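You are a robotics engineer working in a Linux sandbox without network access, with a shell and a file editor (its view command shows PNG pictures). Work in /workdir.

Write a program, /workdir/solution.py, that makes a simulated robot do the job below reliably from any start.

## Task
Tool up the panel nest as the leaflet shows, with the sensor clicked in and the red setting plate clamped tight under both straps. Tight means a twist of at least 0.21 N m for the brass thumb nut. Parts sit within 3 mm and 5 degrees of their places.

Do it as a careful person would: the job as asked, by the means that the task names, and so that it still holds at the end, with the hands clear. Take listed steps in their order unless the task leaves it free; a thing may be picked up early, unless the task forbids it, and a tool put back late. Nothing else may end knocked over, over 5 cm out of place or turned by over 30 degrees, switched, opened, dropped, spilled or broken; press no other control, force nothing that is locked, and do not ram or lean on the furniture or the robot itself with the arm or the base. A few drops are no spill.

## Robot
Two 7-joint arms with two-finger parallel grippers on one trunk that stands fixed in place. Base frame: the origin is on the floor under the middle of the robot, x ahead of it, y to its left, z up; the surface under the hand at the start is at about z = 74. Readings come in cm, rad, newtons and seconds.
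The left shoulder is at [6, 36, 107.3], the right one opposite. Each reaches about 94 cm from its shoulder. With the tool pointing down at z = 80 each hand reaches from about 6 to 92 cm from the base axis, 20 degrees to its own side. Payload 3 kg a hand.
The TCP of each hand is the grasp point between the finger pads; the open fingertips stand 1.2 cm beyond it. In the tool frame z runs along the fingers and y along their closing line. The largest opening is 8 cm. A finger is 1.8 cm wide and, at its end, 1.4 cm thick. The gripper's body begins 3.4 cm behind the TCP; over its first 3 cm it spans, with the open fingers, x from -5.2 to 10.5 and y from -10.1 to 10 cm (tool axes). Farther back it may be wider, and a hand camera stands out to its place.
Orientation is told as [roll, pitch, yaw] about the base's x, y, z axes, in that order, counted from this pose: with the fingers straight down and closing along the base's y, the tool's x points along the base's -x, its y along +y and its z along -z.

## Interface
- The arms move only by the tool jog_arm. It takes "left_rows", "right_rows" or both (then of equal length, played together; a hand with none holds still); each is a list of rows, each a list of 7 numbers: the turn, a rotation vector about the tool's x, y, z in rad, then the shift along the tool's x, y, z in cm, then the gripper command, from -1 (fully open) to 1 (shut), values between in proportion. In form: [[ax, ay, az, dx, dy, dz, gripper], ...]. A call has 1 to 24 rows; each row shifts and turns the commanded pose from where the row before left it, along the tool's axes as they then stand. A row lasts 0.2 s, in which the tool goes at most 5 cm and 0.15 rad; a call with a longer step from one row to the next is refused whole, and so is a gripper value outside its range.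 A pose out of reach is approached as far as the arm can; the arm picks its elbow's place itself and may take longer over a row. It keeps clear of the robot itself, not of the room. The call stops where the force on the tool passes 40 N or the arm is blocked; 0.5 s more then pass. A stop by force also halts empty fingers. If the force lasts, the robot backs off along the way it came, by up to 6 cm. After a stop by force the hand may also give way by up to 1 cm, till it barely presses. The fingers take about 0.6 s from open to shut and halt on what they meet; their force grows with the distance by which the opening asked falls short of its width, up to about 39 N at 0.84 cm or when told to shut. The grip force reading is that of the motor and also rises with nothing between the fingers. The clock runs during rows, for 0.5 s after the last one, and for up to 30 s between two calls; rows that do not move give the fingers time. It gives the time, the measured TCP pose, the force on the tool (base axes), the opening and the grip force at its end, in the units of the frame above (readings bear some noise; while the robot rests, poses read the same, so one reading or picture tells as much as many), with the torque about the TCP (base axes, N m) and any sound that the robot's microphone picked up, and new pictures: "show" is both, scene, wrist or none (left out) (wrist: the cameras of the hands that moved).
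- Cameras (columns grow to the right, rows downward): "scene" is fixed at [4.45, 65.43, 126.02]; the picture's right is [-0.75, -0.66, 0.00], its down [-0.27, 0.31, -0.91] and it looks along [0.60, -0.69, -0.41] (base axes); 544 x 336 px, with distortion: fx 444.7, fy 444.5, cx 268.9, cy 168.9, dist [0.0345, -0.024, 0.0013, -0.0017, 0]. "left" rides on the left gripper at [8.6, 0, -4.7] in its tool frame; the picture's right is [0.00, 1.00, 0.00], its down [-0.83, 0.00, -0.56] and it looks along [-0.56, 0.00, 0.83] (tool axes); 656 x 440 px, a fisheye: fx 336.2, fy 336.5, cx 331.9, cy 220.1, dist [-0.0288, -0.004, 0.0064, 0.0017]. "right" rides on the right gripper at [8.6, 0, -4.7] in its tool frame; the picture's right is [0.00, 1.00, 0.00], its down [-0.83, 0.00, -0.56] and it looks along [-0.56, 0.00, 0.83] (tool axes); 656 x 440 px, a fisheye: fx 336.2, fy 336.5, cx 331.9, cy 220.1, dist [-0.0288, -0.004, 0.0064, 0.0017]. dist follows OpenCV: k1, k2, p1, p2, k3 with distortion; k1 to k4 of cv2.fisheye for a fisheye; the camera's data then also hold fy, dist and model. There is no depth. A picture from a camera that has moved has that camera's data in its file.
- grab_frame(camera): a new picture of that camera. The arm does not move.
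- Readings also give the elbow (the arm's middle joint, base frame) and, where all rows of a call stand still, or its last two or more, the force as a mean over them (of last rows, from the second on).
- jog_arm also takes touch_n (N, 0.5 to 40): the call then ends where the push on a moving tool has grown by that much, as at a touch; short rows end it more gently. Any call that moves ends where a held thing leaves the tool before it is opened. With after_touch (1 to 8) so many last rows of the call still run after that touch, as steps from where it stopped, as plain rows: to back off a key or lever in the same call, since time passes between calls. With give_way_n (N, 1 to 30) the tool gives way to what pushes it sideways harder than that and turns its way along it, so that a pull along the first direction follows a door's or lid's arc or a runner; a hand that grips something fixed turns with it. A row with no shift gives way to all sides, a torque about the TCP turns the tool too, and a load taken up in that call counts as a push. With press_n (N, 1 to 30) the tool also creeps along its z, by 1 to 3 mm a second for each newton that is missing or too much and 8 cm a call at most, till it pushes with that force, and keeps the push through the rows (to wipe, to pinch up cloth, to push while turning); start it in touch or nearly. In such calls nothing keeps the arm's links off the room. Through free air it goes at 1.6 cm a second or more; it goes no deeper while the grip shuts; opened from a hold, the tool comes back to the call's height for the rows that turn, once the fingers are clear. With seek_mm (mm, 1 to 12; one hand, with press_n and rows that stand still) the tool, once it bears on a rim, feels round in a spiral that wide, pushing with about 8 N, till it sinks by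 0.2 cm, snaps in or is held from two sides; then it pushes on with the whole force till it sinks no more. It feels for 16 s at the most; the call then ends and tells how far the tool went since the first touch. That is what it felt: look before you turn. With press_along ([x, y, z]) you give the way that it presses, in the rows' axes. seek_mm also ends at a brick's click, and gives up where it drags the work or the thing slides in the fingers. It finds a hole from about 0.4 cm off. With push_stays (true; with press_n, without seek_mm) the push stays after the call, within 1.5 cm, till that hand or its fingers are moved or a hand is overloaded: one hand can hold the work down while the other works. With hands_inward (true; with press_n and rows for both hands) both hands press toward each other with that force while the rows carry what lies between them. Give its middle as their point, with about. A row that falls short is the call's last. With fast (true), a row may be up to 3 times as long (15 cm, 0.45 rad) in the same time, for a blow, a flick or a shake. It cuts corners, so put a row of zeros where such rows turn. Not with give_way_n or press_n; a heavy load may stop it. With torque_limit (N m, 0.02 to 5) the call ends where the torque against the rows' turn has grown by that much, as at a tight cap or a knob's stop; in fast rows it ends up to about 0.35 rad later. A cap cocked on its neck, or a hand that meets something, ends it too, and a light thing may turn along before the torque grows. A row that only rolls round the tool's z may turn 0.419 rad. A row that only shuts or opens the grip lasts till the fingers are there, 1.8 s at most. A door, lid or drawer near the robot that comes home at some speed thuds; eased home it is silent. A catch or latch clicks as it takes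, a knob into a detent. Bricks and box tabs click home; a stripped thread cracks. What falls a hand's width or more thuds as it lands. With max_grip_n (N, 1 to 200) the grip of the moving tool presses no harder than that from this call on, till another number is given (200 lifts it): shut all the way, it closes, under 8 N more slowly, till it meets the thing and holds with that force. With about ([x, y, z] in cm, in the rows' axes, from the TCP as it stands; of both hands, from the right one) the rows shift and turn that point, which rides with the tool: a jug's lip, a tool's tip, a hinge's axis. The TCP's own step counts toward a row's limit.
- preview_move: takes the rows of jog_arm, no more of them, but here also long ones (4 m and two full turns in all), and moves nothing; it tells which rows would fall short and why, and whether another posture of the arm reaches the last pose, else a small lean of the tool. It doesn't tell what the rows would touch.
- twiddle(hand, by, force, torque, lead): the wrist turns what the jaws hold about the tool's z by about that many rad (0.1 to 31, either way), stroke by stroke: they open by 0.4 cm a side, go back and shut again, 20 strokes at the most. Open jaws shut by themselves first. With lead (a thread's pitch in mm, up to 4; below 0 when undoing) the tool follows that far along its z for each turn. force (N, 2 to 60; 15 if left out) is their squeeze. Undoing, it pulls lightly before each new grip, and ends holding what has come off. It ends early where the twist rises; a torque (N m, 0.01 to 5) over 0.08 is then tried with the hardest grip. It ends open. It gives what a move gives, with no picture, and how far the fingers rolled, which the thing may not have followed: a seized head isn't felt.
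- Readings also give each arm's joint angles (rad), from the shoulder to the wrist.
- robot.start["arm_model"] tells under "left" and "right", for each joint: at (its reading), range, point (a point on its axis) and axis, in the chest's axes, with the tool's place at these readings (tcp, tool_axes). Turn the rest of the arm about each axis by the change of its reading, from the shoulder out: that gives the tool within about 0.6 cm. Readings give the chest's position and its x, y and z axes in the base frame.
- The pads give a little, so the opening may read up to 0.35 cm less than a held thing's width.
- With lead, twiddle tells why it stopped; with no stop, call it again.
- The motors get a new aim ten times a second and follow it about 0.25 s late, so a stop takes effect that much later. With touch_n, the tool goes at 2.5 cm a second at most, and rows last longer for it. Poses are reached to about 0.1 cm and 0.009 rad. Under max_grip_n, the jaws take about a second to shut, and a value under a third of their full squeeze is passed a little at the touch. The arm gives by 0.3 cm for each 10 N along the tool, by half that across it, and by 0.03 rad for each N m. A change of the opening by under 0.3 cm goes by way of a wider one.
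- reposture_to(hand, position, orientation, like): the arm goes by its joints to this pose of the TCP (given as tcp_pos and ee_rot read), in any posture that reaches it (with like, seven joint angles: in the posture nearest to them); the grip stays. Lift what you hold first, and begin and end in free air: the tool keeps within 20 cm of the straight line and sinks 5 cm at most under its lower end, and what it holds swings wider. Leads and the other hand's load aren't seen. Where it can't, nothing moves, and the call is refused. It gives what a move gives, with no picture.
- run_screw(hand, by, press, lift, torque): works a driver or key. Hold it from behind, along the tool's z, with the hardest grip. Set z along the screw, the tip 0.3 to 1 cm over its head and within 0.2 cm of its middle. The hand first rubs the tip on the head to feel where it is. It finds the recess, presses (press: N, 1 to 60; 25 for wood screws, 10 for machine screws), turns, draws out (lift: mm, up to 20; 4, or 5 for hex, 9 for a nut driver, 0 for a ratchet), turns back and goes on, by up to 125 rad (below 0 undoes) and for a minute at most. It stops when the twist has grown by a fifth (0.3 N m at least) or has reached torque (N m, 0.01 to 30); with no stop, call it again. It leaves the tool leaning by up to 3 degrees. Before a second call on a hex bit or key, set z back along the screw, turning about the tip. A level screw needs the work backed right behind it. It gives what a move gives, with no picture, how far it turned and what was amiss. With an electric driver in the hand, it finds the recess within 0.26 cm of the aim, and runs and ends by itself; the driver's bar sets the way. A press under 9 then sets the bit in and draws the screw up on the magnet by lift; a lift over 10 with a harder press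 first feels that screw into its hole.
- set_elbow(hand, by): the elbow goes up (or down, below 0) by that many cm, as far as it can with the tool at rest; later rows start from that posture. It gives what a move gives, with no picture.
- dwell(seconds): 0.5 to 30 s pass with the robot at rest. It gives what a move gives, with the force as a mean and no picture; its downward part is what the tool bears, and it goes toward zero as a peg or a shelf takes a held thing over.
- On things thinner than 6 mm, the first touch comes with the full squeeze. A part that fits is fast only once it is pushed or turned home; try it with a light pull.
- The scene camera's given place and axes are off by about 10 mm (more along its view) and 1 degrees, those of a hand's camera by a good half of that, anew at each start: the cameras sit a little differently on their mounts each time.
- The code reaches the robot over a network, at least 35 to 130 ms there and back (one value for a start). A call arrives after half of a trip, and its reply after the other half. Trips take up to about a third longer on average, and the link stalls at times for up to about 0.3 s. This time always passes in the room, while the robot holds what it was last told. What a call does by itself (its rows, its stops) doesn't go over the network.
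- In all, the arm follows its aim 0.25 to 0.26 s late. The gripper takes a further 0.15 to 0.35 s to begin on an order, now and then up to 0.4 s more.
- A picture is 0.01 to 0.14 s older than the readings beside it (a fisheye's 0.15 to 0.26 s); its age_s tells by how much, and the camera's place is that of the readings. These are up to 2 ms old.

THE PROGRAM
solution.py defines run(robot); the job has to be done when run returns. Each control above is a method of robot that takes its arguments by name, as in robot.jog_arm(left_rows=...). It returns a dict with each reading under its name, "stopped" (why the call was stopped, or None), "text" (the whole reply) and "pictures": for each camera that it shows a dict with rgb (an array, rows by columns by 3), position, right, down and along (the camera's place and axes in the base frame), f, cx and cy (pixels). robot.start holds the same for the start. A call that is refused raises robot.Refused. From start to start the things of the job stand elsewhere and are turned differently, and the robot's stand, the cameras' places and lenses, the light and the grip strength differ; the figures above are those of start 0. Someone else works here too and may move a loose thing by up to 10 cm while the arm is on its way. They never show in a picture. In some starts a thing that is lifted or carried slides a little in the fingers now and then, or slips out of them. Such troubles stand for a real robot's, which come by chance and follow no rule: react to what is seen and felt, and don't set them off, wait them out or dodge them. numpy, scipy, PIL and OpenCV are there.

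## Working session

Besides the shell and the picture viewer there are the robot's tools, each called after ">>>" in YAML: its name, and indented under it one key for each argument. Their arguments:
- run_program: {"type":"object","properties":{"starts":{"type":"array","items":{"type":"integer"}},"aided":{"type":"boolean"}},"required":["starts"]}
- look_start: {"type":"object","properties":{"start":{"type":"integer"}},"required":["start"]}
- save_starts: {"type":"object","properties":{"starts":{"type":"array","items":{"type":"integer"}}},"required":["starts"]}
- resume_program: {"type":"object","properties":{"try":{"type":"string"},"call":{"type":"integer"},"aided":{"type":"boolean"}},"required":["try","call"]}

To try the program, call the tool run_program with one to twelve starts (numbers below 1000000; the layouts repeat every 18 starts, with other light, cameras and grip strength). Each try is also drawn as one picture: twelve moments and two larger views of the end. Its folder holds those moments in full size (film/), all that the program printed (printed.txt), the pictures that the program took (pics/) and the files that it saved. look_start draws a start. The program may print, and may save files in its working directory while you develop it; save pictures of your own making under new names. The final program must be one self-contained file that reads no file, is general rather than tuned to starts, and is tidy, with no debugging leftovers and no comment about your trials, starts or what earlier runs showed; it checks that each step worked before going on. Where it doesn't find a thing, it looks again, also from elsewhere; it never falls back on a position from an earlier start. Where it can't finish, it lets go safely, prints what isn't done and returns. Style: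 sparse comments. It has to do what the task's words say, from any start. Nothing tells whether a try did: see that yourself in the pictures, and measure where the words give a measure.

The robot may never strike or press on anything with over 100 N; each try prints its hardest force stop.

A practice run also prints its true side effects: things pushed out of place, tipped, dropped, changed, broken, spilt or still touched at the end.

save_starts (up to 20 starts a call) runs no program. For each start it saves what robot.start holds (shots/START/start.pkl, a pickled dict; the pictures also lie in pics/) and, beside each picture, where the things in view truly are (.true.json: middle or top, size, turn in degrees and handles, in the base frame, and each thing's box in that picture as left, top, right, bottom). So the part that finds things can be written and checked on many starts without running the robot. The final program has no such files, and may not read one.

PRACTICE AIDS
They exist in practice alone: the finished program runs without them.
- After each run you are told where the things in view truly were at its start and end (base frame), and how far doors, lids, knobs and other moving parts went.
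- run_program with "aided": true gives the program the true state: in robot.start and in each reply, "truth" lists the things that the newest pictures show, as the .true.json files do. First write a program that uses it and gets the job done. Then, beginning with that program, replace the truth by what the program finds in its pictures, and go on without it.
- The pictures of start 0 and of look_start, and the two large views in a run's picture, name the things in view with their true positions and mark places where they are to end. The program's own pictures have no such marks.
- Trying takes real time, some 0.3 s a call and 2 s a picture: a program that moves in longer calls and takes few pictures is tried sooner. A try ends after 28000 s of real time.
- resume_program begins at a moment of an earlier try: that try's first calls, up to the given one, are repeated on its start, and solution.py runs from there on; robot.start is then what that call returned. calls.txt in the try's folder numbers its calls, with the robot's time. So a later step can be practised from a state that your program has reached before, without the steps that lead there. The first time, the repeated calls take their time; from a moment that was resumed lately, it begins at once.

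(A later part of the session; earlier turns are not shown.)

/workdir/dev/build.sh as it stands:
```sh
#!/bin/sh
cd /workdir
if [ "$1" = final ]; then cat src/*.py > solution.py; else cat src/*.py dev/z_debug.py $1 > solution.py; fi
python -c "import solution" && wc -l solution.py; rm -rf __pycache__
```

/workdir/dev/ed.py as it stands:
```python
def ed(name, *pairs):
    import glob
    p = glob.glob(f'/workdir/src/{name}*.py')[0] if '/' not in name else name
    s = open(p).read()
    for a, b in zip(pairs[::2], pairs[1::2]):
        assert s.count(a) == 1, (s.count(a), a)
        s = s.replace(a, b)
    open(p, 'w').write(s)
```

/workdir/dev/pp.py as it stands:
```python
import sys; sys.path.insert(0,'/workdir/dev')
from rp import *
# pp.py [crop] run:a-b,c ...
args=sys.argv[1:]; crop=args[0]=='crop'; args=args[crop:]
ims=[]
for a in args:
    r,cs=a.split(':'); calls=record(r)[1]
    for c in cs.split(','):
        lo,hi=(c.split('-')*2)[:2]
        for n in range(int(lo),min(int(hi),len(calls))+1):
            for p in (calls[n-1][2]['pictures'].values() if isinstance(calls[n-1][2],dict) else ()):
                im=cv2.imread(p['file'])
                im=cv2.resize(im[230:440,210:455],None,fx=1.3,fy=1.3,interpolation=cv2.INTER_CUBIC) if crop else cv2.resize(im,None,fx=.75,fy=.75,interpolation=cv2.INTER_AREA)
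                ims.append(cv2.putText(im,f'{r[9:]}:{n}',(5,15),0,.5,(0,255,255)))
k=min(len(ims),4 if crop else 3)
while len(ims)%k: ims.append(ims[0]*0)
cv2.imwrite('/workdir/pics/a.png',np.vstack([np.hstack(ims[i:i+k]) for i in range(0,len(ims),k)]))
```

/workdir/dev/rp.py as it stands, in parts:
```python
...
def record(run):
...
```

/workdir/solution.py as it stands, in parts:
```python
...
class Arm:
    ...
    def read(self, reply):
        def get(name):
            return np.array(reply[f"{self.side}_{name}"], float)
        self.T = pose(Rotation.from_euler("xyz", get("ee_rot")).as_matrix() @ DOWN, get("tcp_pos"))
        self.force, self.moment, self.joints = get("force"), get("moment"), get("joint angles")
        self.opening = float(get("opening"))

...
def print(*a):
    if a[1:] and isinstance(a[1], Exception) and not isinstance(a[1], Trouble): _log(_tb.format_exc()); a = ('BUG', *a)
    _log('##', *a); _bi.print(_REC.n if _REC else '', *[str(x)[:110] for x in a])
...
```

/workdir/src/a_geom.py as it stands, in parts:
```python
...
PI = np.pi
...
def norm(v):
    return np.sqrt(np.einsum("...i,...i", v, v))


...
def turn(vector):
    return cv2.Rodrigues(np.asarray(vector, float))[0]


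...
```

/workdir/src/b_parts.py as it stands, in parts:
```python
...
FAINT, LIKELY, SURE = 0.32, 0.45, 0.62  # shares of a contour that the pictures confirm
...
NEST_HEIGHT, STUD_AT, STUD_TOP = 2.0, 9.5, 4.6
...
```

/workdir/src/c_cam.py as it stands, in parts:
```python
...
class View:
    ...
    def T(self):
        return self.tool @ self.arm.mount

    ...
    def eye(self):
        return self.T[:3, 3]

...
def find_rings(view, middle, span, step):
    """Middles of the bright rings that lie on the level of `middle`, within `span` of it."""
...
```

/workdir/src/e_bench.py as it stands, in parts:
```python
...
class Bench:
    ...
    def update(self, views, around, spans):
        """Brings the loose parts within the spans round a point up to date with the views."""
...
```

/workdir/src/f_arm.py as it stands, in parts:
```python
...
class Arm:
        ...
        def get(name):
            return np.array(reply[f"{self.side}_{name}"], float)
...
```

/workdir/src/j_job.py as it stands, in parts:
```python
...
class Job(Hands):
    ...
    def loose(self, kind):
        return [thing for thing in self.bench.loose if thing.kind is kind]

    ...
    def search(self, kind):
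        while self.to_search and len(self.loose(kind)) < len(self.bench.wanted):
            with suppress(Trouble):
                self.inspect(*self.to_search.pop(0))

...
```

```bash
cd /workdir; dev/lg 014_start17 700 722 | cut -c1-170; echo ...; dev/lg 014_start17 866 945 | grep -v "^[0-9]* [0-9]*s . [0-9]*r \[\|> taking" | cut -c1-170
```

```text
700 1242s R 2r {'touch_n': 5} [64.41 -50.62 75.88] [0 0 0.46] F [0 1 0] Mz 0.0 o 3.21 
701 1243s R 4r {'touch_n': 4} [64.39 -50.65 75.51] [0 0 0.46] F [0 -2 -1] Mz -0.02 o 3.21 
702 1245s R 3r [64.38 -50.65 75.49] [0 0 0.46] F [0 0 0] Mz 0.01 o 1.89 
703 1246s R 3r [64.38 -50.65 75.49] [0 0 0.46] F [-2 1 0] Mz -0.01 o 1.89 
704 1248s R 5r {'touch_n': 10} [64.28 -50.66 76.63] [0 0 0.46] F [0 0 0] Mz -0.02 o 1.89 
705 1249s R 3r [64.39 -50.67 79.51] [0.01 0 0.46] F [0 0 1] Mz 0.0 o 1.89 
> see_held right
706 1250s R 1r LOOK [64.39 -50.66 79.49] [0.01 0 0.46] F [0 0 0] Mz -0.01 o 1.89 
 held moved [0 0 0] [0 0 0] mid [-0.21 0 1.01] score 0.88
> seat right
707 1251s R 4r [64.33 -50.66 81.08] [0.01 0 0.46] F [0 0 0] Mz 0.0 o 1.89 
## CHAOS strap clamp
708 1254s R 11r [59.95 -13.09 83.36] [0 0 1.57] F [-1 0 -1] Mz 0.03 o 2.71 
709 1255s R 3r [59.95 -13.09 83.37] [0 0 1.57] F [0 0 -1] Mz 0.01 o 2.71 
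710 1258s R 8r [59.95 -13.09 83.37] [0 0 1.57] F [-1 1 0] Mz 0.0 o 0.0 
## Setback: the strap clamp slipped out of the fingers
> recover the strap clamp slipped out of the fingers
711 1259s R 3r [59.95 -13.09 83.37] [0 0 1.57] F [0 -1 1] Mz -0.02 o 0.99 
712 1261s R 5r [59.85 -13 88.41] [0 0 1.57] F [0 1 0] Mz 0.02 o 0.99 
> inspect [59.95 -12.88 77 ] 12 16
713 1263s R 6r [63.59 -6.14 86.31] [0 0.01 2.07] F [0 0 0] Mz -0.01 o 0.99 
714 1264s R 1r LOOK [63.59 -6.16 86.32] [0 0.01 2.07] F [1 0 0] Mz -0.01 o 0.99 
715 1266s R 10r [54.61 -8.92 84.75] [0.01 0 1.07] F [0 0 0] Mz 0.03 o 0.99 
716 1267s R 1r LOOK [54.62 -8.92 84.74] [0 0 1.07] F [0 0 -1] Mz -0.02 o 0.99 
< inspect (v,v) 2s
> inspect [59.95 -12.88 77 ] 25 25
717 1272s R 13r [63.86 -3.67 94.38] [0 0 2.57] F [0 0 1] Mz 0.01 o 0.99 
718 1273s R 1r LOOK [63.84 -3.66 94.36] [0 0 2.57] F [0 0 0] Mz 0.01 o 0.99 
719 1276s R 13r [49.36 -10.89 91.68] [0 -0.01 1.08] F [0 0 -1] Mz 0.03 o 0.99 
720 1277s R 1r LOOK [49.36 -10.9 91.67] [0 -0.01 1.08] F [0 1 0] Mz 0.03 o 0.99 
< inspect (v,v) 5s
> inspect [63.41 -14.39 75 ] 16 20
721 1284s R 8r [71.89 -15.42 87.75] [0 0 1.08] F [0 0 1] Mz -0.02 o 0.99 
722 1285s R 1r LOOK [71.89 -15.43 87.73] [0 -0.01 1.08] F [-1 1 0] Mz 0.01 o 0.99 
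...
867 1536s L 1r LOOK [63.31 2.14 87.92] [0 0 -0.5] F [0 0 0] Mz 0.0 o 2.34 
## Setback: no loose strap clamp was found
> recover no loose strap clamp was found
> inspect [59.32 -11.63 75 ] 16 20
869 1540s L 1r LOOK [62.36 -19.6 87.89] [0 0.01 -0.01] F [0 0 -1] Mz 0.0 o 2.34 
871 1546s L 1r LOOK [61.38 -19.48 85.87] [0 0.01 -3 ] F [0 1 -1] Mz -0.01 o 2.34 
< inspect (v,v) 6s
> inspect [60.18 -11.83 79.13]
873 1554s L 1r LOOK [55.18 -6.23 88.36] [0 0 -3] F [1 1 0] Mz -0.02 o 2.34 
875 1556s L 1r LOOK [59.96 -18.36 86.83] [0 0 -3] F [0 0 0] Mz -0.01 o 2.34 
< inspect (v,v) 1s
< taking (inf,None) 2s
< taking (inf,None) 2s
< taking (1.88,G(p[3.94 0 0.5 ] y[0 0 -1] z[-1 0 0] w1.0 o2.2)) 8s
< taking (2.42,G(p[3.93 0 1.14] y[0 -1 0] z[-0.98 0 0.2 ] w2.0 o3.2)) 11s
< taking (2.07,G(p[3.93 0 1.27] y[0 1 0] z[-0.98 0 -0.2 ] w2.0 o3.2)) 2s
> pick left strap clamp[60.15 -11.81 79.11] t89 s0.63 G(p[3.94 0 0.5 ] y[0 0 -1] z[-1 0 0] w1.0 o2.2) (v,v)
879 1590s L 1r LOOK [59.49 -11.24 84.5 ] [-0.01 0.38 2.35] F [0 0 1] Mz -0.01 o 2.17 
880 1591s L 2r {'touch_n': 5} [59.48 -11.26 83.88] [-0.02 0.39 2.36] F [-1 0 1] Mz 0.01 o 2.17 
881 1593s L 9r {'touch_n': 5} [59.46 -11.21 81.64] [-0.01 0.38 2.36] F [0 1 0] Mz 0.02 o 2.17 
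882 1594s L 4r {'touch_n': 4} [59.61 -11.23 81.31] [-0.01 0.38 2.36] F [0 0 0] Mz 0.02 o 2.17 
885 1598s L 4r {'touch_n': 10} [59.48 -11.2 82.48] [-0.01 0.38 2.36] F [-1 0 0] Mz -0.02 o 0.99 
> see_held left
887 1600s L 1r LOOK [59.64 -11.2 85.15] [-0.01 0.38 2.35] F [1 0 -1] Mz 0.0 o 0.99 
 held moved [0 0 0] [0 0 0] mid [-0.08 0 2.33] score 0.80
> hand_over left
> see_held left
890 1610s L 1r LOOK [42.65 2.5 87.02] [-0.79 0.25 0 ] F [-1 0 0] Mz 0.0 o 0.99 
 held moved [0 0 0] [0 0 0] mid [-0.08 0 2.33] score 0.85
894 1618s R 1r LOOK [42.94 -2.97 87.7 ] [0.35 -0.75 1.33] F [0 0 0] Mz -0.01 o 3.2 
> see_held left (v)
895 1619s L 1r LOOK [42.65 2.51 87.02] [-0.79 0.25 0 ] F [0 0 -1] Mz 0.02 o 0.99 
 held moved [0 -0.01 0 ] [0 0 0] mid [-0.08 -0.01 2.33] score 0.72
896 1620s R 4r {'touch_n': 5} [42.66 -2.09 86.66] [0.35 -0.76 1.32] F [0 -1 0] Mz 0.01 o 3.2 
897 1622s R 7r {'touch_n': 5} [42.29 -0.76 85.51] [0.35 -0.76 1.33] F [1 -1 0] Mz -0.01 o 3.2 
898 1624s R 4r {'touch_n': 4} [42.4 -0.6 85.32] [0.35 -0.76 1.32] F [0 1 1] Mz 0.01 o 3.2 
> let_go left 2.19 [1.06 4.25 4.1 ]
905 1640s L reposture_to {'position': [42.0, 50.0, 102.0], 'orientation': [0.0, 0.2, 0.0], 'like': [-0.09, -0.33, -0.25, 2.52, -0.16, 1.14, -0.23]} [41.96 50.02 102.02] [
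> see_held right
906 1641s R 1r LOOK [45.04 -11.18 95.49] [0.36 -0.75 1.32] F [0 0 -1] Mz 0.0 o 1.92 
 held moved [0 0 0] [0 0 0] mid [-1.07 0 0.95] score 0.59
> seat right
> see_held right
908 1644s R 1r LOOK [60.08 -13.99 83.47] [-0.01 0 1.57] F [1 0 0] Mz -0.01 o 1.92 
 held moved [0 0.02 0.05] [0 0 0] mid [-1.07 0.02 1.01] score 0.64
909 1645s R 3r {'touch_n': 5} [59.91 -13.9 82.68] [0 0 1.57] F [-1 1 -1] Mz -0.01 o 1.92 
910 1646s R 1r {'touch_n': 5} [60.04 -13.96 82.55] [0 0 1.57] F [-1 0 0] Mz 0.01 o 1.92 
911 1648s R 9r {'touch_n': 3} [60.03 -13.94 82.09] [-0.01 0 1.57] F [0 0 -1] Mz -0.01 o 1.92 stopped in row 6: TOUCH
912 1665s R 5r {'press_n': 8, 'seek_mm': 4} [60.08 -13.83 82.09] [0 -0.01 1.57] F [-2 0 9] Mz -0.06 o 1.92 went: [-0.01, 0.15, 0.0]
> see_held right
915 1668s R 1r LOOK [59.96 -14.01 83.47] [0 0 1.57] F [0 0 0] Mz 0.0 o 1.92 
 held moved [0 0 0] [0 0 0] mid [-1.07 0.02 1.01] score 0.64
916 1669s R 3r {'touch_n': 5} [60 -14.04 82.56] [0 0 1.56] F [0 1 0] Mz 0.01 o 1.92 
917 1671s R 9r {'touch_n': 3} [59.97 -13.96 82.08] [0 0 1.57] F [0 0 -1] Mz 0.02 o 1.92 stopped in row 7: TOUCH
918 1688s R 5r {'press_n': 8, 'seek_mm': 4} [60.03 -13.73 82.06] [-0.01 0 1.58] F [-2 -1 8] Mz 0.0 o 1.92 went: [0.04, 0.2, 0.0]
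> see_held right
921 1691s R 1r LOOK [59.95 -13.91 83.52] [0 0 1.57] F [0 0 0] Mz -0.03 o 1.92 
 held moved [0 0 0] [0 0 0] mid [-1.07 0.02 1.01] score 0.63
922 1693s R 3r {'touch_n': 5} [59.96 -13.98 82.64] [0.01 -0.01 1.57] F [0 0 -2] Mz 0.0 o 1.92 
923 1695s R 10r {'touch_n': 3} [60.05 -13.98 82.06] [0 0 1.57] F [0 0 1] Mz 0.02 o 1.92 stopped in row 9: TOUCH
924 1712s R 5r {'press_n': 8, 'seek_mm': 4} [60.16 -13.96 82.07] [0 0 1.58] F [1 3 7] Mz -0.02 o 1.92 went: [0.1, 0.01, 0.0]
## Setback: the strap clamp did not go in
> recover the strap clamp did not go in
> put_down right
> see_held right
928 1718s R 1r LOOK [50.89 -30.57 80.1 ] [0 0 2.62] F [0 -1 0] Mz 0.01 o 1.92 
 held moved [0 0 0] [0 0 0] mid [-1.07 0.01 1.01] score 0.65
929 1721s R 13r {'touch_n': 4} [50.96 -30.57 76.47] [0 0 2.62] F [0 0 -1] Mz -0.03 o 1.92 
930 1725s R 15r {'touch_n': 2} [50.96 -30.65 75.52] [0 0 2.62] F [0 0 0] Mz -0.01 o 1.92 stopped in row 13: TOUCH
> let_go right 3.60 [0 0 4]
> inspect [50.03 -30.13 74.51]
934 1730s R 1r LOOK [49.58 -22.45 83.86] [0 0 2.62] F [0 -1 0] Mz 0.0 o 3.64 
936 1732s R 1r LOOK [45.91 -35.32 82.3 ] [0 0 2.62] F [0 0 1] Mz -0.01 o 3.64 
< inspect (v,v) 0s
< taking (0.90,G(p[1.4 0 1.51] y[0 1 0] z[0 0 -1] w2.0 o3.2)) 0s
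> pick right strap clamp[50 -30.08 74.48] t0 s0.92 G(p[1.4 0 1.51] y[0 1 0] z[0 0 -1] w2.0 o3.2) (v,v)
942 1743s R 1r LOOK [49.89 -29.98 76.83] [0 0.01 -0.52] F [0 0 0] Mz 0.01 o 3.21 
943 1744s R 2r {'touch_n': 5} [49.77 -30.07 76.37] [0 -0.01 -0.52] F [0 0 0] Mz -0.01 o 3.21 
944 1745s R 2r {'touch_n': 5} [49.74 -29.99 75.89] [0 0 -0.52] F [0 0 0] Mz 0.0 o 3.21 
945 1747s R 5r {'touch_n': 4} [49.78 -30.01 75.61] [0 0 -0.53] F [-1 1 0] Mz -0.01 o 3.21 
```

```bash
cd /workdir && python dev/pp.py 014_start17:714,716,873,887,906,908; for a in "014_start14 795 832" "014_start17 996 1006" "014_start31 580 591"; do dev/lg $a | grep "pick\|held moved\|left the tool\|^> [sph]" | grep -v see_held| cut -c1-150; done
```

```text
> pick right thumb nut[52.34 -47.21 75.42] t90 s0.75 G(p[-0.37 0 1.58] y[0 1 0] z[0.83 0 -0.56] w2.8 o4.0) (v,v)
1005 1836s R 1r LOOK [67 -40.21 79.59] [0 0 2.67] F [-1 0 1] Mz 0.0 o 0.02 stopped in row 1: the held thing left the tool
 held moved [0 0 0] [0 0 0] mid [0.02 0 0.75] score 0.80
> seat right
590 1096s R 14r [67.52 7.62 82.84] [0 0 0.14] F [-1 2 1] Mz -0.05 o 0.01 stopped in row 12: the held thing left the tool
```

View /workdir/pics/a.png

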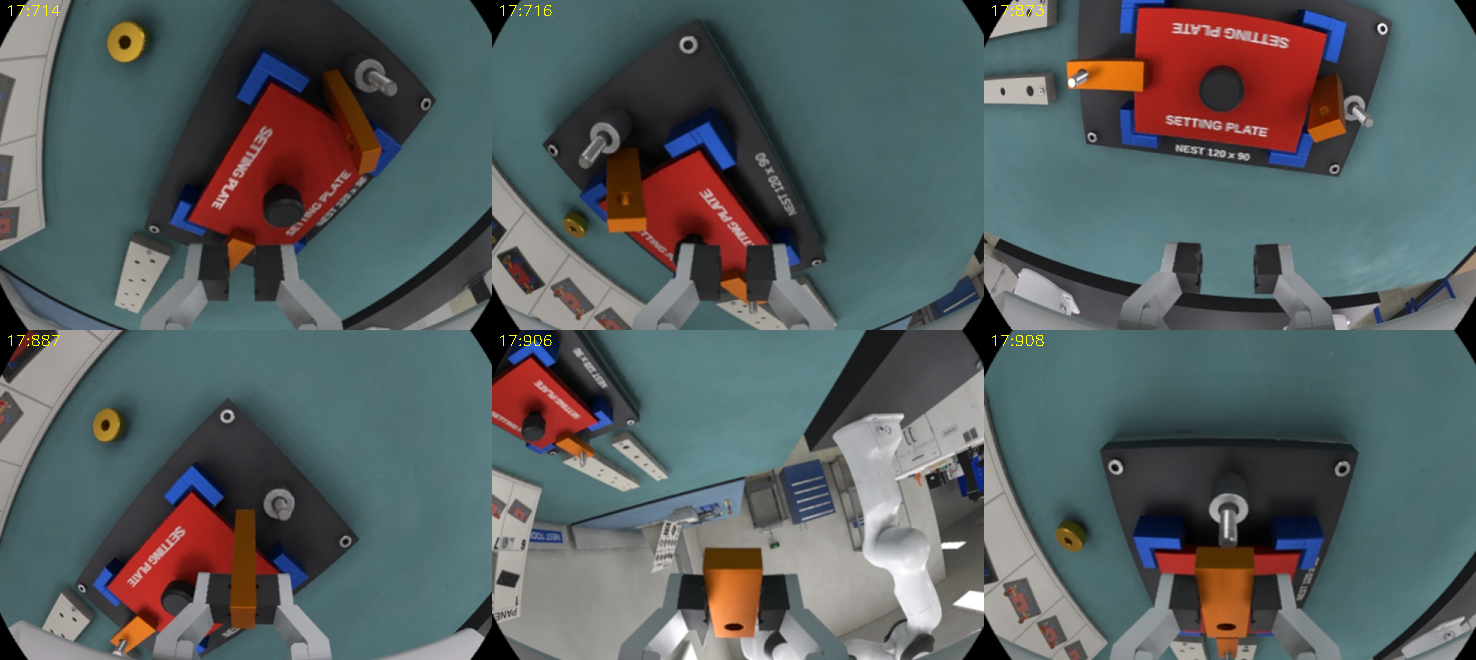

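```bash
cd /workdir && dev/lg 014_start14 786 836 | grep -v "> taking\|< taking" | cut -c1-170; python dev/pp.py 014_start14:790-830
```

```text
786 1417s R 5r {'press_n': 8, 'seek_mm': 4} [60.02 -5.04 81.51] [0.02 0.92 1.59] F [0 0 1] Mz 0.02 o 2.65 went: [0.0, 0.08, -0.03]|stopped in row 5: SANK
> let_go right 4.00 [0 0 4]
787 1419s R 3r [60.02 -5.04 81.51] [0.02 0.92 1.59] F [0 0 1] Mz -0.03 o 3.93 
788 1420s R 5r [59.93 -4.96 85.51] [0.02 0.92 1.59] F [0 0 1] Mz 0.01 o 3.93 
789 1421s R 1r LOOK [59.93 -4.97 85.48] [0.02 0.92 1.59] F [-1 0 -1] Mz 0.01 o 3.93 
> inspect [48.91 -49.58 74.77]
790 1424s R 12r [55.09 -45.37 83.98] [0 0 1.58] F [0 0 0] Mz -0.01 o 3.93 
791 1425s R 1r LOOK [55.09 -45.36 83.98] [0 0 1.58] F [-1 -1 -1] Mz 0.04 o 3.93 
792 1426s R 6r [42.43 -48.61 82.74] [0 0 1.58] F [0 0 0] Mz 0.0 o 3.93 
793 1427s R 1r LOOK [42.43 -48.59 82.72] [0 0 1.58] F [0 0 0] Mz -0.01 o 3.93 
< inspect (v,v) 0s
> pick right thumb nut[48.93 -49.63 74.77] t0 s0.71 G(p[0 0 1.54] y[-0.95 0.32 0 ] z[0 0 -1] w2.8 o4.0) (v,v)
794 1429s R 4r [48.96 -49.78 80.95] [0.01 0 1.61] F [1 0 -1] Mz 0.01 o 3.93 
795 1430s R 4r [48.91 -49.61 79.22] [0.01 0 1.61] F [0 0 0] Mz -0.01 o 3.93 
796 1431s R 3r [48.91 -49.61 79.24] [0.01 0 1.61] F [0 0 0] Mz -0.01 o 3.93 
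797 1432s R 2r [48.97 -49.58 77.77] [0 0 1.61] F [0 0 0] Mz 0.02 o 3.93 
798 1433s R 1r LOOK [48.95 -49.58 77.77] [0 0 1.61] F [-1 0 0] Mz 0.04 o 3.93 
799 1434s R 2r {'touch_n': 5} [48.9 -49.69 77.25] [-0.01 -0.01 1.6 ] F [0 0 0] Mz 0.02 o 3.93 
800 1436s R 6r {'touch_n': 5} [48.94 -49.71 75.94] [0 0 1.61] F [0 0 0] Mz -0.01 o 3.93 
801 1437s R 4r {'touch_n': 4} [48.87 -49.56 75.52] [0 0 1.61] F [0 0 -1] Mz -0.02 o 3.93 
802 1439s R 3r [48.86 -49.56 75.52] [0.01 0 1.62] F [-1 0 -1] Mz 0.01 o 2.75 
803 1440s R 3r [48.86 -49.56 75.52] [0.01 0 1.62] F [0 0 0] Mz 0.01 o 2.75 
804 1442s R 5r {'touch_n': 10} [48.98 -49.72 76.7 ] [0 -0.01 1.61] F [0 0 -1] Mz -0.02 o 2.75 
805 1443s R 3r [48.89 -49.58 79.54] [0 0 1.61] F [0 0 0] Mz 0.03 o 0.0 
## Setback: the thumb nut slipped out of the fingers
> recover the thumb nut slipped out of the fingers
806 1444s R 3r [48.9 -49.57 79.53] [0 0 1.61] F [0 0 1] Mz -0.01 o 1.01 
807 1446s R 5r [48.84 -49.62 84.54] [0 0 1.61] F [0 -1 0] Mz 0.01 o 1.01 
> inspect [48.9 -49.67 75.02] 12 16
808 1447s R 5r [55.14 -45.23 84.44] [0 0 1.61] F [-1 0 0] Mz 0.0 o 1.01 
809 1448s R 1r LOOK [55.14 -45.23 84.45] [0.01 0 1.61] F [0 -1 -1] Mz -0.02 o 1.01 
810 1450s R 6r [42.34 -48.99 82.6 ] [0 0 1.61] F [-2 -1 1] Mz -0.02 o 1.01 
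811 1451s R 1r LOOK [42.32 -48.99 82.57] [0 0 1.61] F [0 0 0] Mz -0.03 o 1.01 
< inspect (v,v) 0s
> review
812 1454s R 13r [67.53 -11.29 89.92] [0 0 1.61] F [0 0 0] Mz 0.02 o 1.01 
813 1455s R 1r LOOK [67.51 -11.33 89.97] [0 0 1.61] F [1 1 1] Mz -0.02 o 1.01 
814 1457s R 6r [52.1 -15.58 88.16] [0 0 1.61] F [1 1 0] Mz 0.01 o 1.01 
815 1457s R 1r LOOK [52.12 -15.59 88.15] [0 0 1.61] F [0 0 -2] Mz 0.0 o 1.01 
> inspect [52.37 -47.23 75.42]
816 1460s R 9r [58.62 -42.94 84.85] [0 0 1.61] F [1 0 0] Mz -0.02 o 1.01 
817 1461s R 1r LOOK [58.63 -42.93 84.86] [0 0 1.61] F [0 0 -1] Mz 0.01 o 1.01 
818 1463s R 6r [45.83 -46.45 83.09] [-0.01 0 1.61] F [0 1 0] Mz 0.0 o 1.01 
819 1464s R 1r LOOK [45.85 -46.45 83.08] [-0.01 0 1.61] F [1 0 0] Mz 0.0 o 1.01 
< inspect (v,v) 0s
> pick right thumb nut[52.34 -47.21 75.42] t90 s0.75 G(p[-0.37 0 1.58] y[0 1 0] z[0.83 0 -0.56] w2.8 o4.0) (v,v)
820 1468s R 17r [53.05 -47.22 80.45] [-0.01 0.59 0.11] F [0 0 0] Mz -0.02 o 1.01 
821 1470s R 3r [53.05 -47.22 80.44] [-0.01 0.59 0.11] F [-1 0 0] Mz -0.01 o 3.98 
822 1471s R 2r [53.21 -47.07 78.95] [0 0.59 0.11] F [0 0 0] Mz 0.01 o 3.98 
823 1472s R 1r LOOK [53.21 -47.05 78.98] [0 0.59 0.11] F [0 1 0] Mz -0.01 o 3.98 
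824 1472s R 2r {'touch_n': 5} [53.06 -47.17 78.55] [0 0.59 0.11] F [0 -1 1] Mz 0.0 o 3.98 
825 1475s R 10r {'touch_n': 5} [53.28 -47.1 76.16] [0 0.59 0.12] F [0 0 0] Mz 0.0 o 3.98 
826 1476s R 4r {'touch_n': 4} [53.04 -47.09 75.87] [0 0.59 0.12] F [0 0 -1] Mz 0.04 o 3.98 
827 1478s R 3r [53.05 -47.09 75.88] [0 0.59 0.11] F [0 0 1] Mz -0.02 o 2.66 
828 1479s R 3r [53.05 -47.09 75.88] [0 0.59 0.11] F [0 0 0] Mz 0.01 o 2.66 
829 1480s R 4r {'touch_n': 10} [53.15 -47.21 76.9 ] [0 0.59 0.12] F [-1 1 0] Mz 0.0 o 2.66 
830 1482s R 3r [53.14 -47.1 79.78] [-0.01 0.6 0.11] F [0 1 -1] Mz -0.01 o 0.02 
## Setback: the thumb nut slipped out of the fingers
> recover the thumb nut slipped out of the fingers
831 1483s R 3r [53.17 -47.07 79.82] [-0.01 0.6 0.11] F [0 0 0] Mz -0.02 o 0.98 
832 1484s R 5r [53.18 -47.07 84.8 ] [-0.01 0.59 0.11] F [1 0 0] Mz 0.01 o 0.98 
> inspect [52.41 -47.19 75.02] 12 16
833 1486s R 7r [57.31 -52.98 84.34] [0 0 0.12] F [1 0 0] Mz 0.01 o 0.98 
834 1487s R 1r LOOK [57.31 -53.01 84.34] [0 0 0.12] F [0 0 0] Mz -0.01 o 0.98 
835 1489s R 6r [52.68 -40.51 82.79] [0 0 0.12] F [1 0 0] Mz 0.0 o 0.98 
836 1490s R 1r LOOK [52.68 -40.53 82.8 ] [0 0 0.12] F [1 0 1] Mz -0.01 o 0.98 
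< inspect (v,v) 0s
> review
```

View /workdir/pics/a.png

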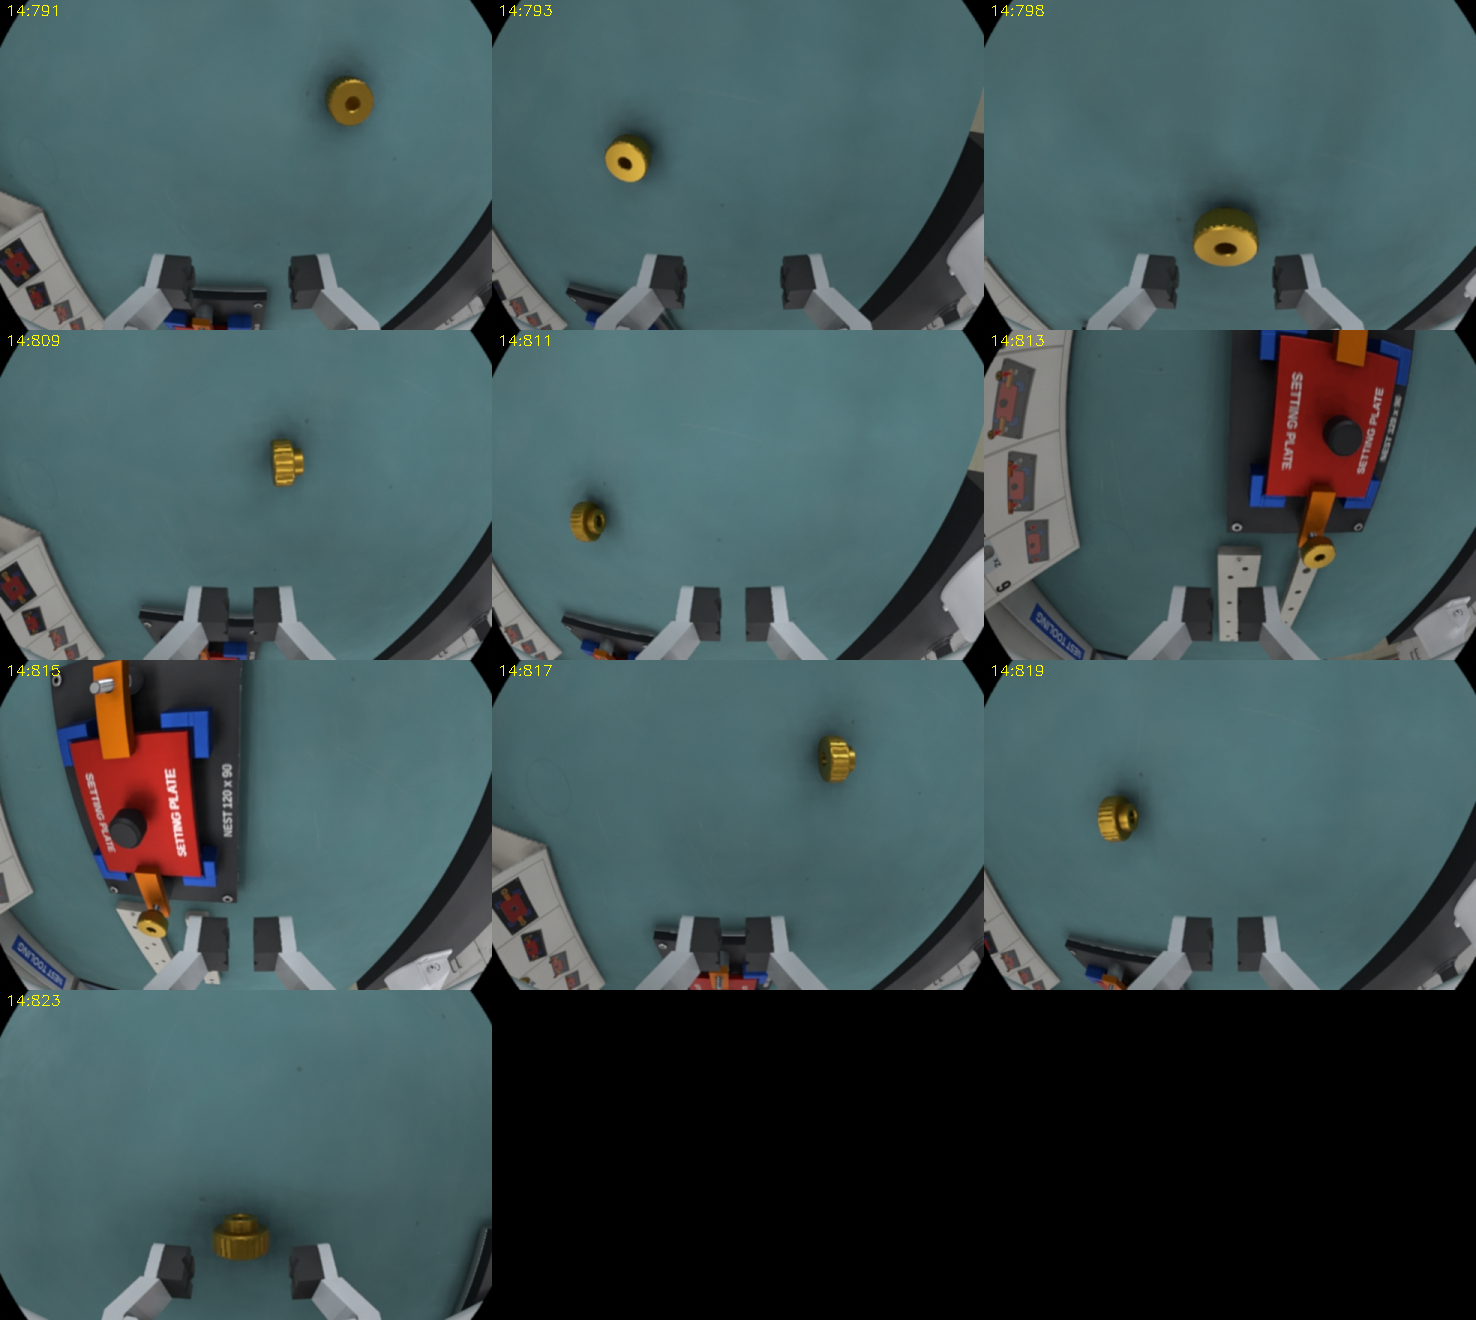

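```bash
cd /workdir && for a in "014_start20 40 70" "014_start10 655 690"; do dev/lg $a | grep "pick\|Setback" | cut -c1-90; done; dev/build.sh final; python -m pyflakes solution.py 2>&1 | head; python -m pycodestyle --max-line-length=120 solution.py 2>&1 | head; awk 'length>120{print FILENAME":"FNR": "length}' src/*.py; python - <<'EOF'
import ast,re,collections
s=open('/workdir/solution.py').read(); t=ast.parse(s)
names=set()
for n in ast.walk(t):
    if isinstance(n,(ast.FunctionDef,ast.ClassDef)): names.add(n.name)
    if isinstance(n,ast.Name) and isinstance(n.ctx,ast.Store): names.add(n.id)
    if isinstance(n,ast.Attribute) and isinstance(n.ctx,ast.Store): names.add(n.attr)
    if isinstance(n,ast.alias): names.add(n.asname or n.name)
    if isinstance(n,ast.arg): names.add(n.arg)
c=collections.Counter(re.findall(r'\w+',s))
print([n for n in names if c[n]<2])
EOF
grep -c '"""' solution.py; grep -c '#' solution.py
```

```text
> pick left sensor[41.55 32.24 75.5 ] t0 s0.90 G(p[0 0 1.39] y[0.45 0.89 0 ] z[0 0 -1] w1.
## Setback: the sensor is no longer where it was
## Setback: the sensor is no longer where it was
> pick right sensor[43.63 23.86 74.85] t71 s0.78 G(p[-1.24 -0.19 -0.81] y[-0.15 0.99 0 ] z
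> pick right strap clamp[44.3 -24.56 74.48] t0 s0.83 G(p[1.4 0 1.51] y[0 -1 0] z[0 0 -1] w
## Setback: the strap clamp is no longer where it was
## Setback: the strap clamp is no longer where it was
> pick right strap clamp[48.27 -31.72 74.48] t0 s0.93 G(p[1.4 0 1.51] y[0 1 0] z[0 0 -1] w
1786 solution.py
python3.13: No module named pyflakes
python3.13: No module named pycodestyle
src/d_fit.py:104: 122
src/j_job.py:244: 121
['on_level', '__post_init__']
98
27
```

```bash
cd /workdir && python - <<'EOF'
import sys; sys.path.insert(0,'dev')
from rp import *
s,c=record('014_start20'); last=None
for n in range(40,66):
    r=c[n-1][2]
    t=[(x['centre'],x.get('tilt')) for x in (r.get('truth') or []) if 'sensor' in x['name']]
    if r['pictures']: print(n,r['left_tcp_pos'],t)
EOF
python dev/pp.py 014_start20:42-58
```

```text
42 [45.68, 25.97, 84.68] [([41.5, 32.2, 75.0], 0)]
44 [45.63, 37.5, 83.18] [([41.5, 32.2, 75.0], 0)]
48 [41.54, 32.27, 77.86] [([43.8, 23.4, 74.8], 72)]
51 [45.74, 25.95, 84.73] [([43.8, 23.4, 74.8], 72)]
53 [45.46, 37.55, 83.23] [([43.8, 23.4, 74.8], 72)]
55 [48.19, 35.98, 84.83] [([43.8, 23.4, 74.8], 72)]
58 [47.75, 29.91, 83.27] [([43.8, 23.4, 74.8], 72)]
61 [42.22, 16.39, 84.11] [([43.8, 23.4, 74.8], 72)]
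63 [49.05, 27.83, 82.62] [([43.8, 23.4, 74.8], 72)]
```

View /workdir/pics/a.png

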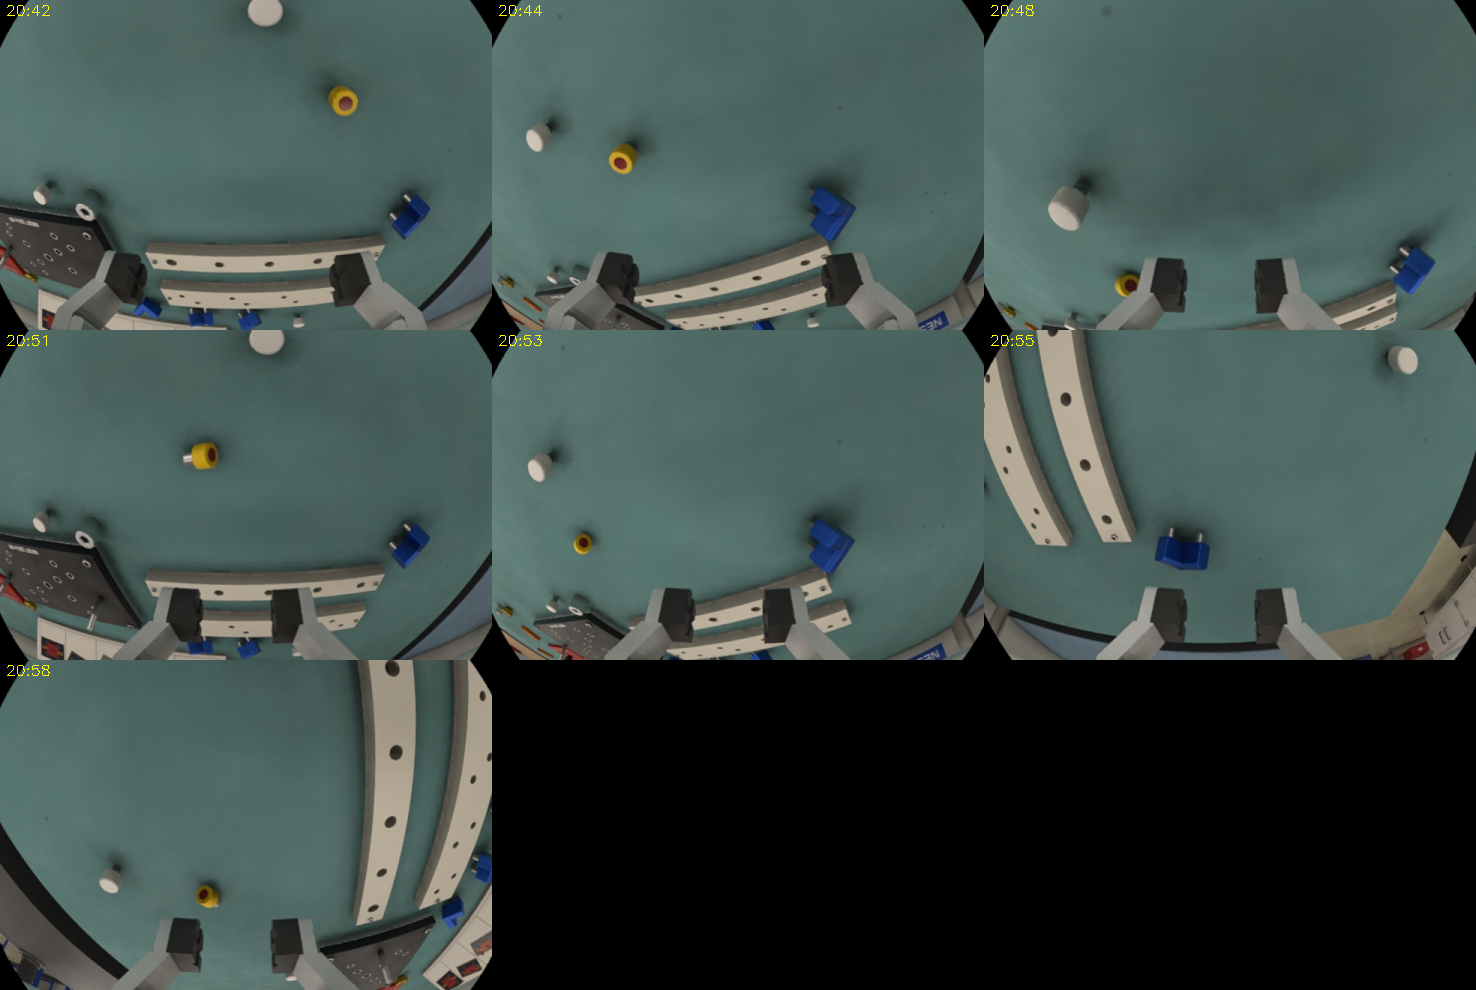

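```bash
cd /workdir && python - <<'EOF'
import sys; sys.path.insert(0,'dev')
from ed import ed
ed('i_','''        if check.score < FAINT or norm(check.middle - fit.middle) > 0.35:
''','''        if check.score < FAINT or norm(check.middle - fit.middle) > 0.35:
            self.bench.loose.remove(thing)
''')
ed('c_','''
    def rays(self, pixels):
        xy = (np.asarray(pixels, float) - self.middle) / self.focal
        t = d = norm(xy) + 1e-12
        for _ in range(6):
            t = d / np.polyval(self.lens, t * t)
        local = np.concatenate([xy * (np.sin(t) / d)[..., None], np.cos(t)[..., None]], -1)
        return local @ self.T[:3, :3].T

    def on_level(self, pixels, z):
        rays = self.rays(pixels)
        return self.eye + rays * ((z - self.eye[2]) / np.minimum(rays[..., 2], -1e-3))[..., None]
''','')
ed('d_','''    slants = [turn(Z * a * PI / 4) @ turn(Y * b * PI / 6) @ Z for a in range(1 if kind.round else 8) for b in range(1, 6)]
''','''    slants = [turn(Z * a * PI / 4) @ turn(Y * b * PI / 6) @ Z
              for a, b in product(range(1 if kind.round else 8), range(1, 6))]
''', 'points, outward steps, sorts, pixels, pixel normals', 'points, sorts, pixels, pixel normals')
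ed('j_','''        faults.update({"the sensor is not clicked in": not self.clicked, "a thumb nut is not tight": len(self.tight) < 2,
                       "the last check is not passed": self.doubt})
''','''        faults.update({"the sensor is not clicked in": not self.clicked,
                       "a thumb nut is not tight": len(self.tight) < 2,
                       "the last check is not passed": self.doubt})
''')
ed('h_','''find_rings(view, np.array([62, 0, 76.0]), 30, 0.1)''','''find_rings(view, BENCH_MIDDLE + NEST_HEIGHT * Z, 30, 0.1)''',
'''class Crew:
''','''BENCH_MIDDLE = np.array([62.0, 0.0, 74.0])


class Crew:
''')
EOF
grep -n "\.rays(" src/*.py; python - <<'EOF'
import re,glob
for f in sorted(glob.glob('/workdir/src/*.py')):
    L=open(f).read().split('\n')
    for a,b in zip(L,L[1:]):
        if b.strip().startswith('"""') and re.match(r'\s*(def|class) ',a): print(re.search(r'(def|class) (\w+)',a)[2],end=' ')
EOF
```

```text
Trouble NoWay Lost swing glide Solid entry edges skin Kind slices outline resting gap fills twist_from in_line fingers View free telling find_rings match_holes calibrate balanced tint_map contour seek_edges refine agreement slide_to_colour recognise settled Bench ground free_spot find_leaflet sees spots at_place check_place update viewpoint way chain follow slack posture bulk move unwind press on pinches grasps pad_above hands_apart alike_poses upward cheapest Crew arms_for strain passable try_routes park survey close_views inspect Hands effort taking seating laying passing close_on see_held planned bring seat plan_search advance examine make_room unload review reach_down straighten twiddle run_down tighten take_stock step recover leave 
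```

```bash
cd /workdir && python - <<'EOF'
import re,glob
drop=set('skin gap tint_map sees Crew Hands park close_views inspect press planned advance examine unload recover leave step passable free_spot glide close_on run_down arms_for slide_to_colour update seat plan_search twist_from ground alike_poses viewpoint in_line'.split())
for f in sorted(glob.glob('/workdir/src/*.py')):
    L=open(f).read().split('\n'); out=[]; i=0
    while i<len(L):
        out.append(L[i]); m=re.match(r'\s*(def|class) (\w+)',L[i])
        if m and m[2] in drop and L[i+1].strip().startswith('"""') and L[i+1].strip().endswith('"""'):
            i+=1+(m[1]=='class')
        i+=1
    open(f,'w').write('\n'.join(out))
EOF
dev/build.sh final; grep -c '"""' solution.py; awk 'length>120' solution.py; grep -n -i "truth\|pickle\|open(\|start [0-9]\|trial" solution.py; cp solution.py /tmp/final_v1.py; cp -r src /tmp/src_v1; md5sum solution.py
```

```text
1746 solution.py
66
3c0759118826366011862907bcc17826  solution.py
```

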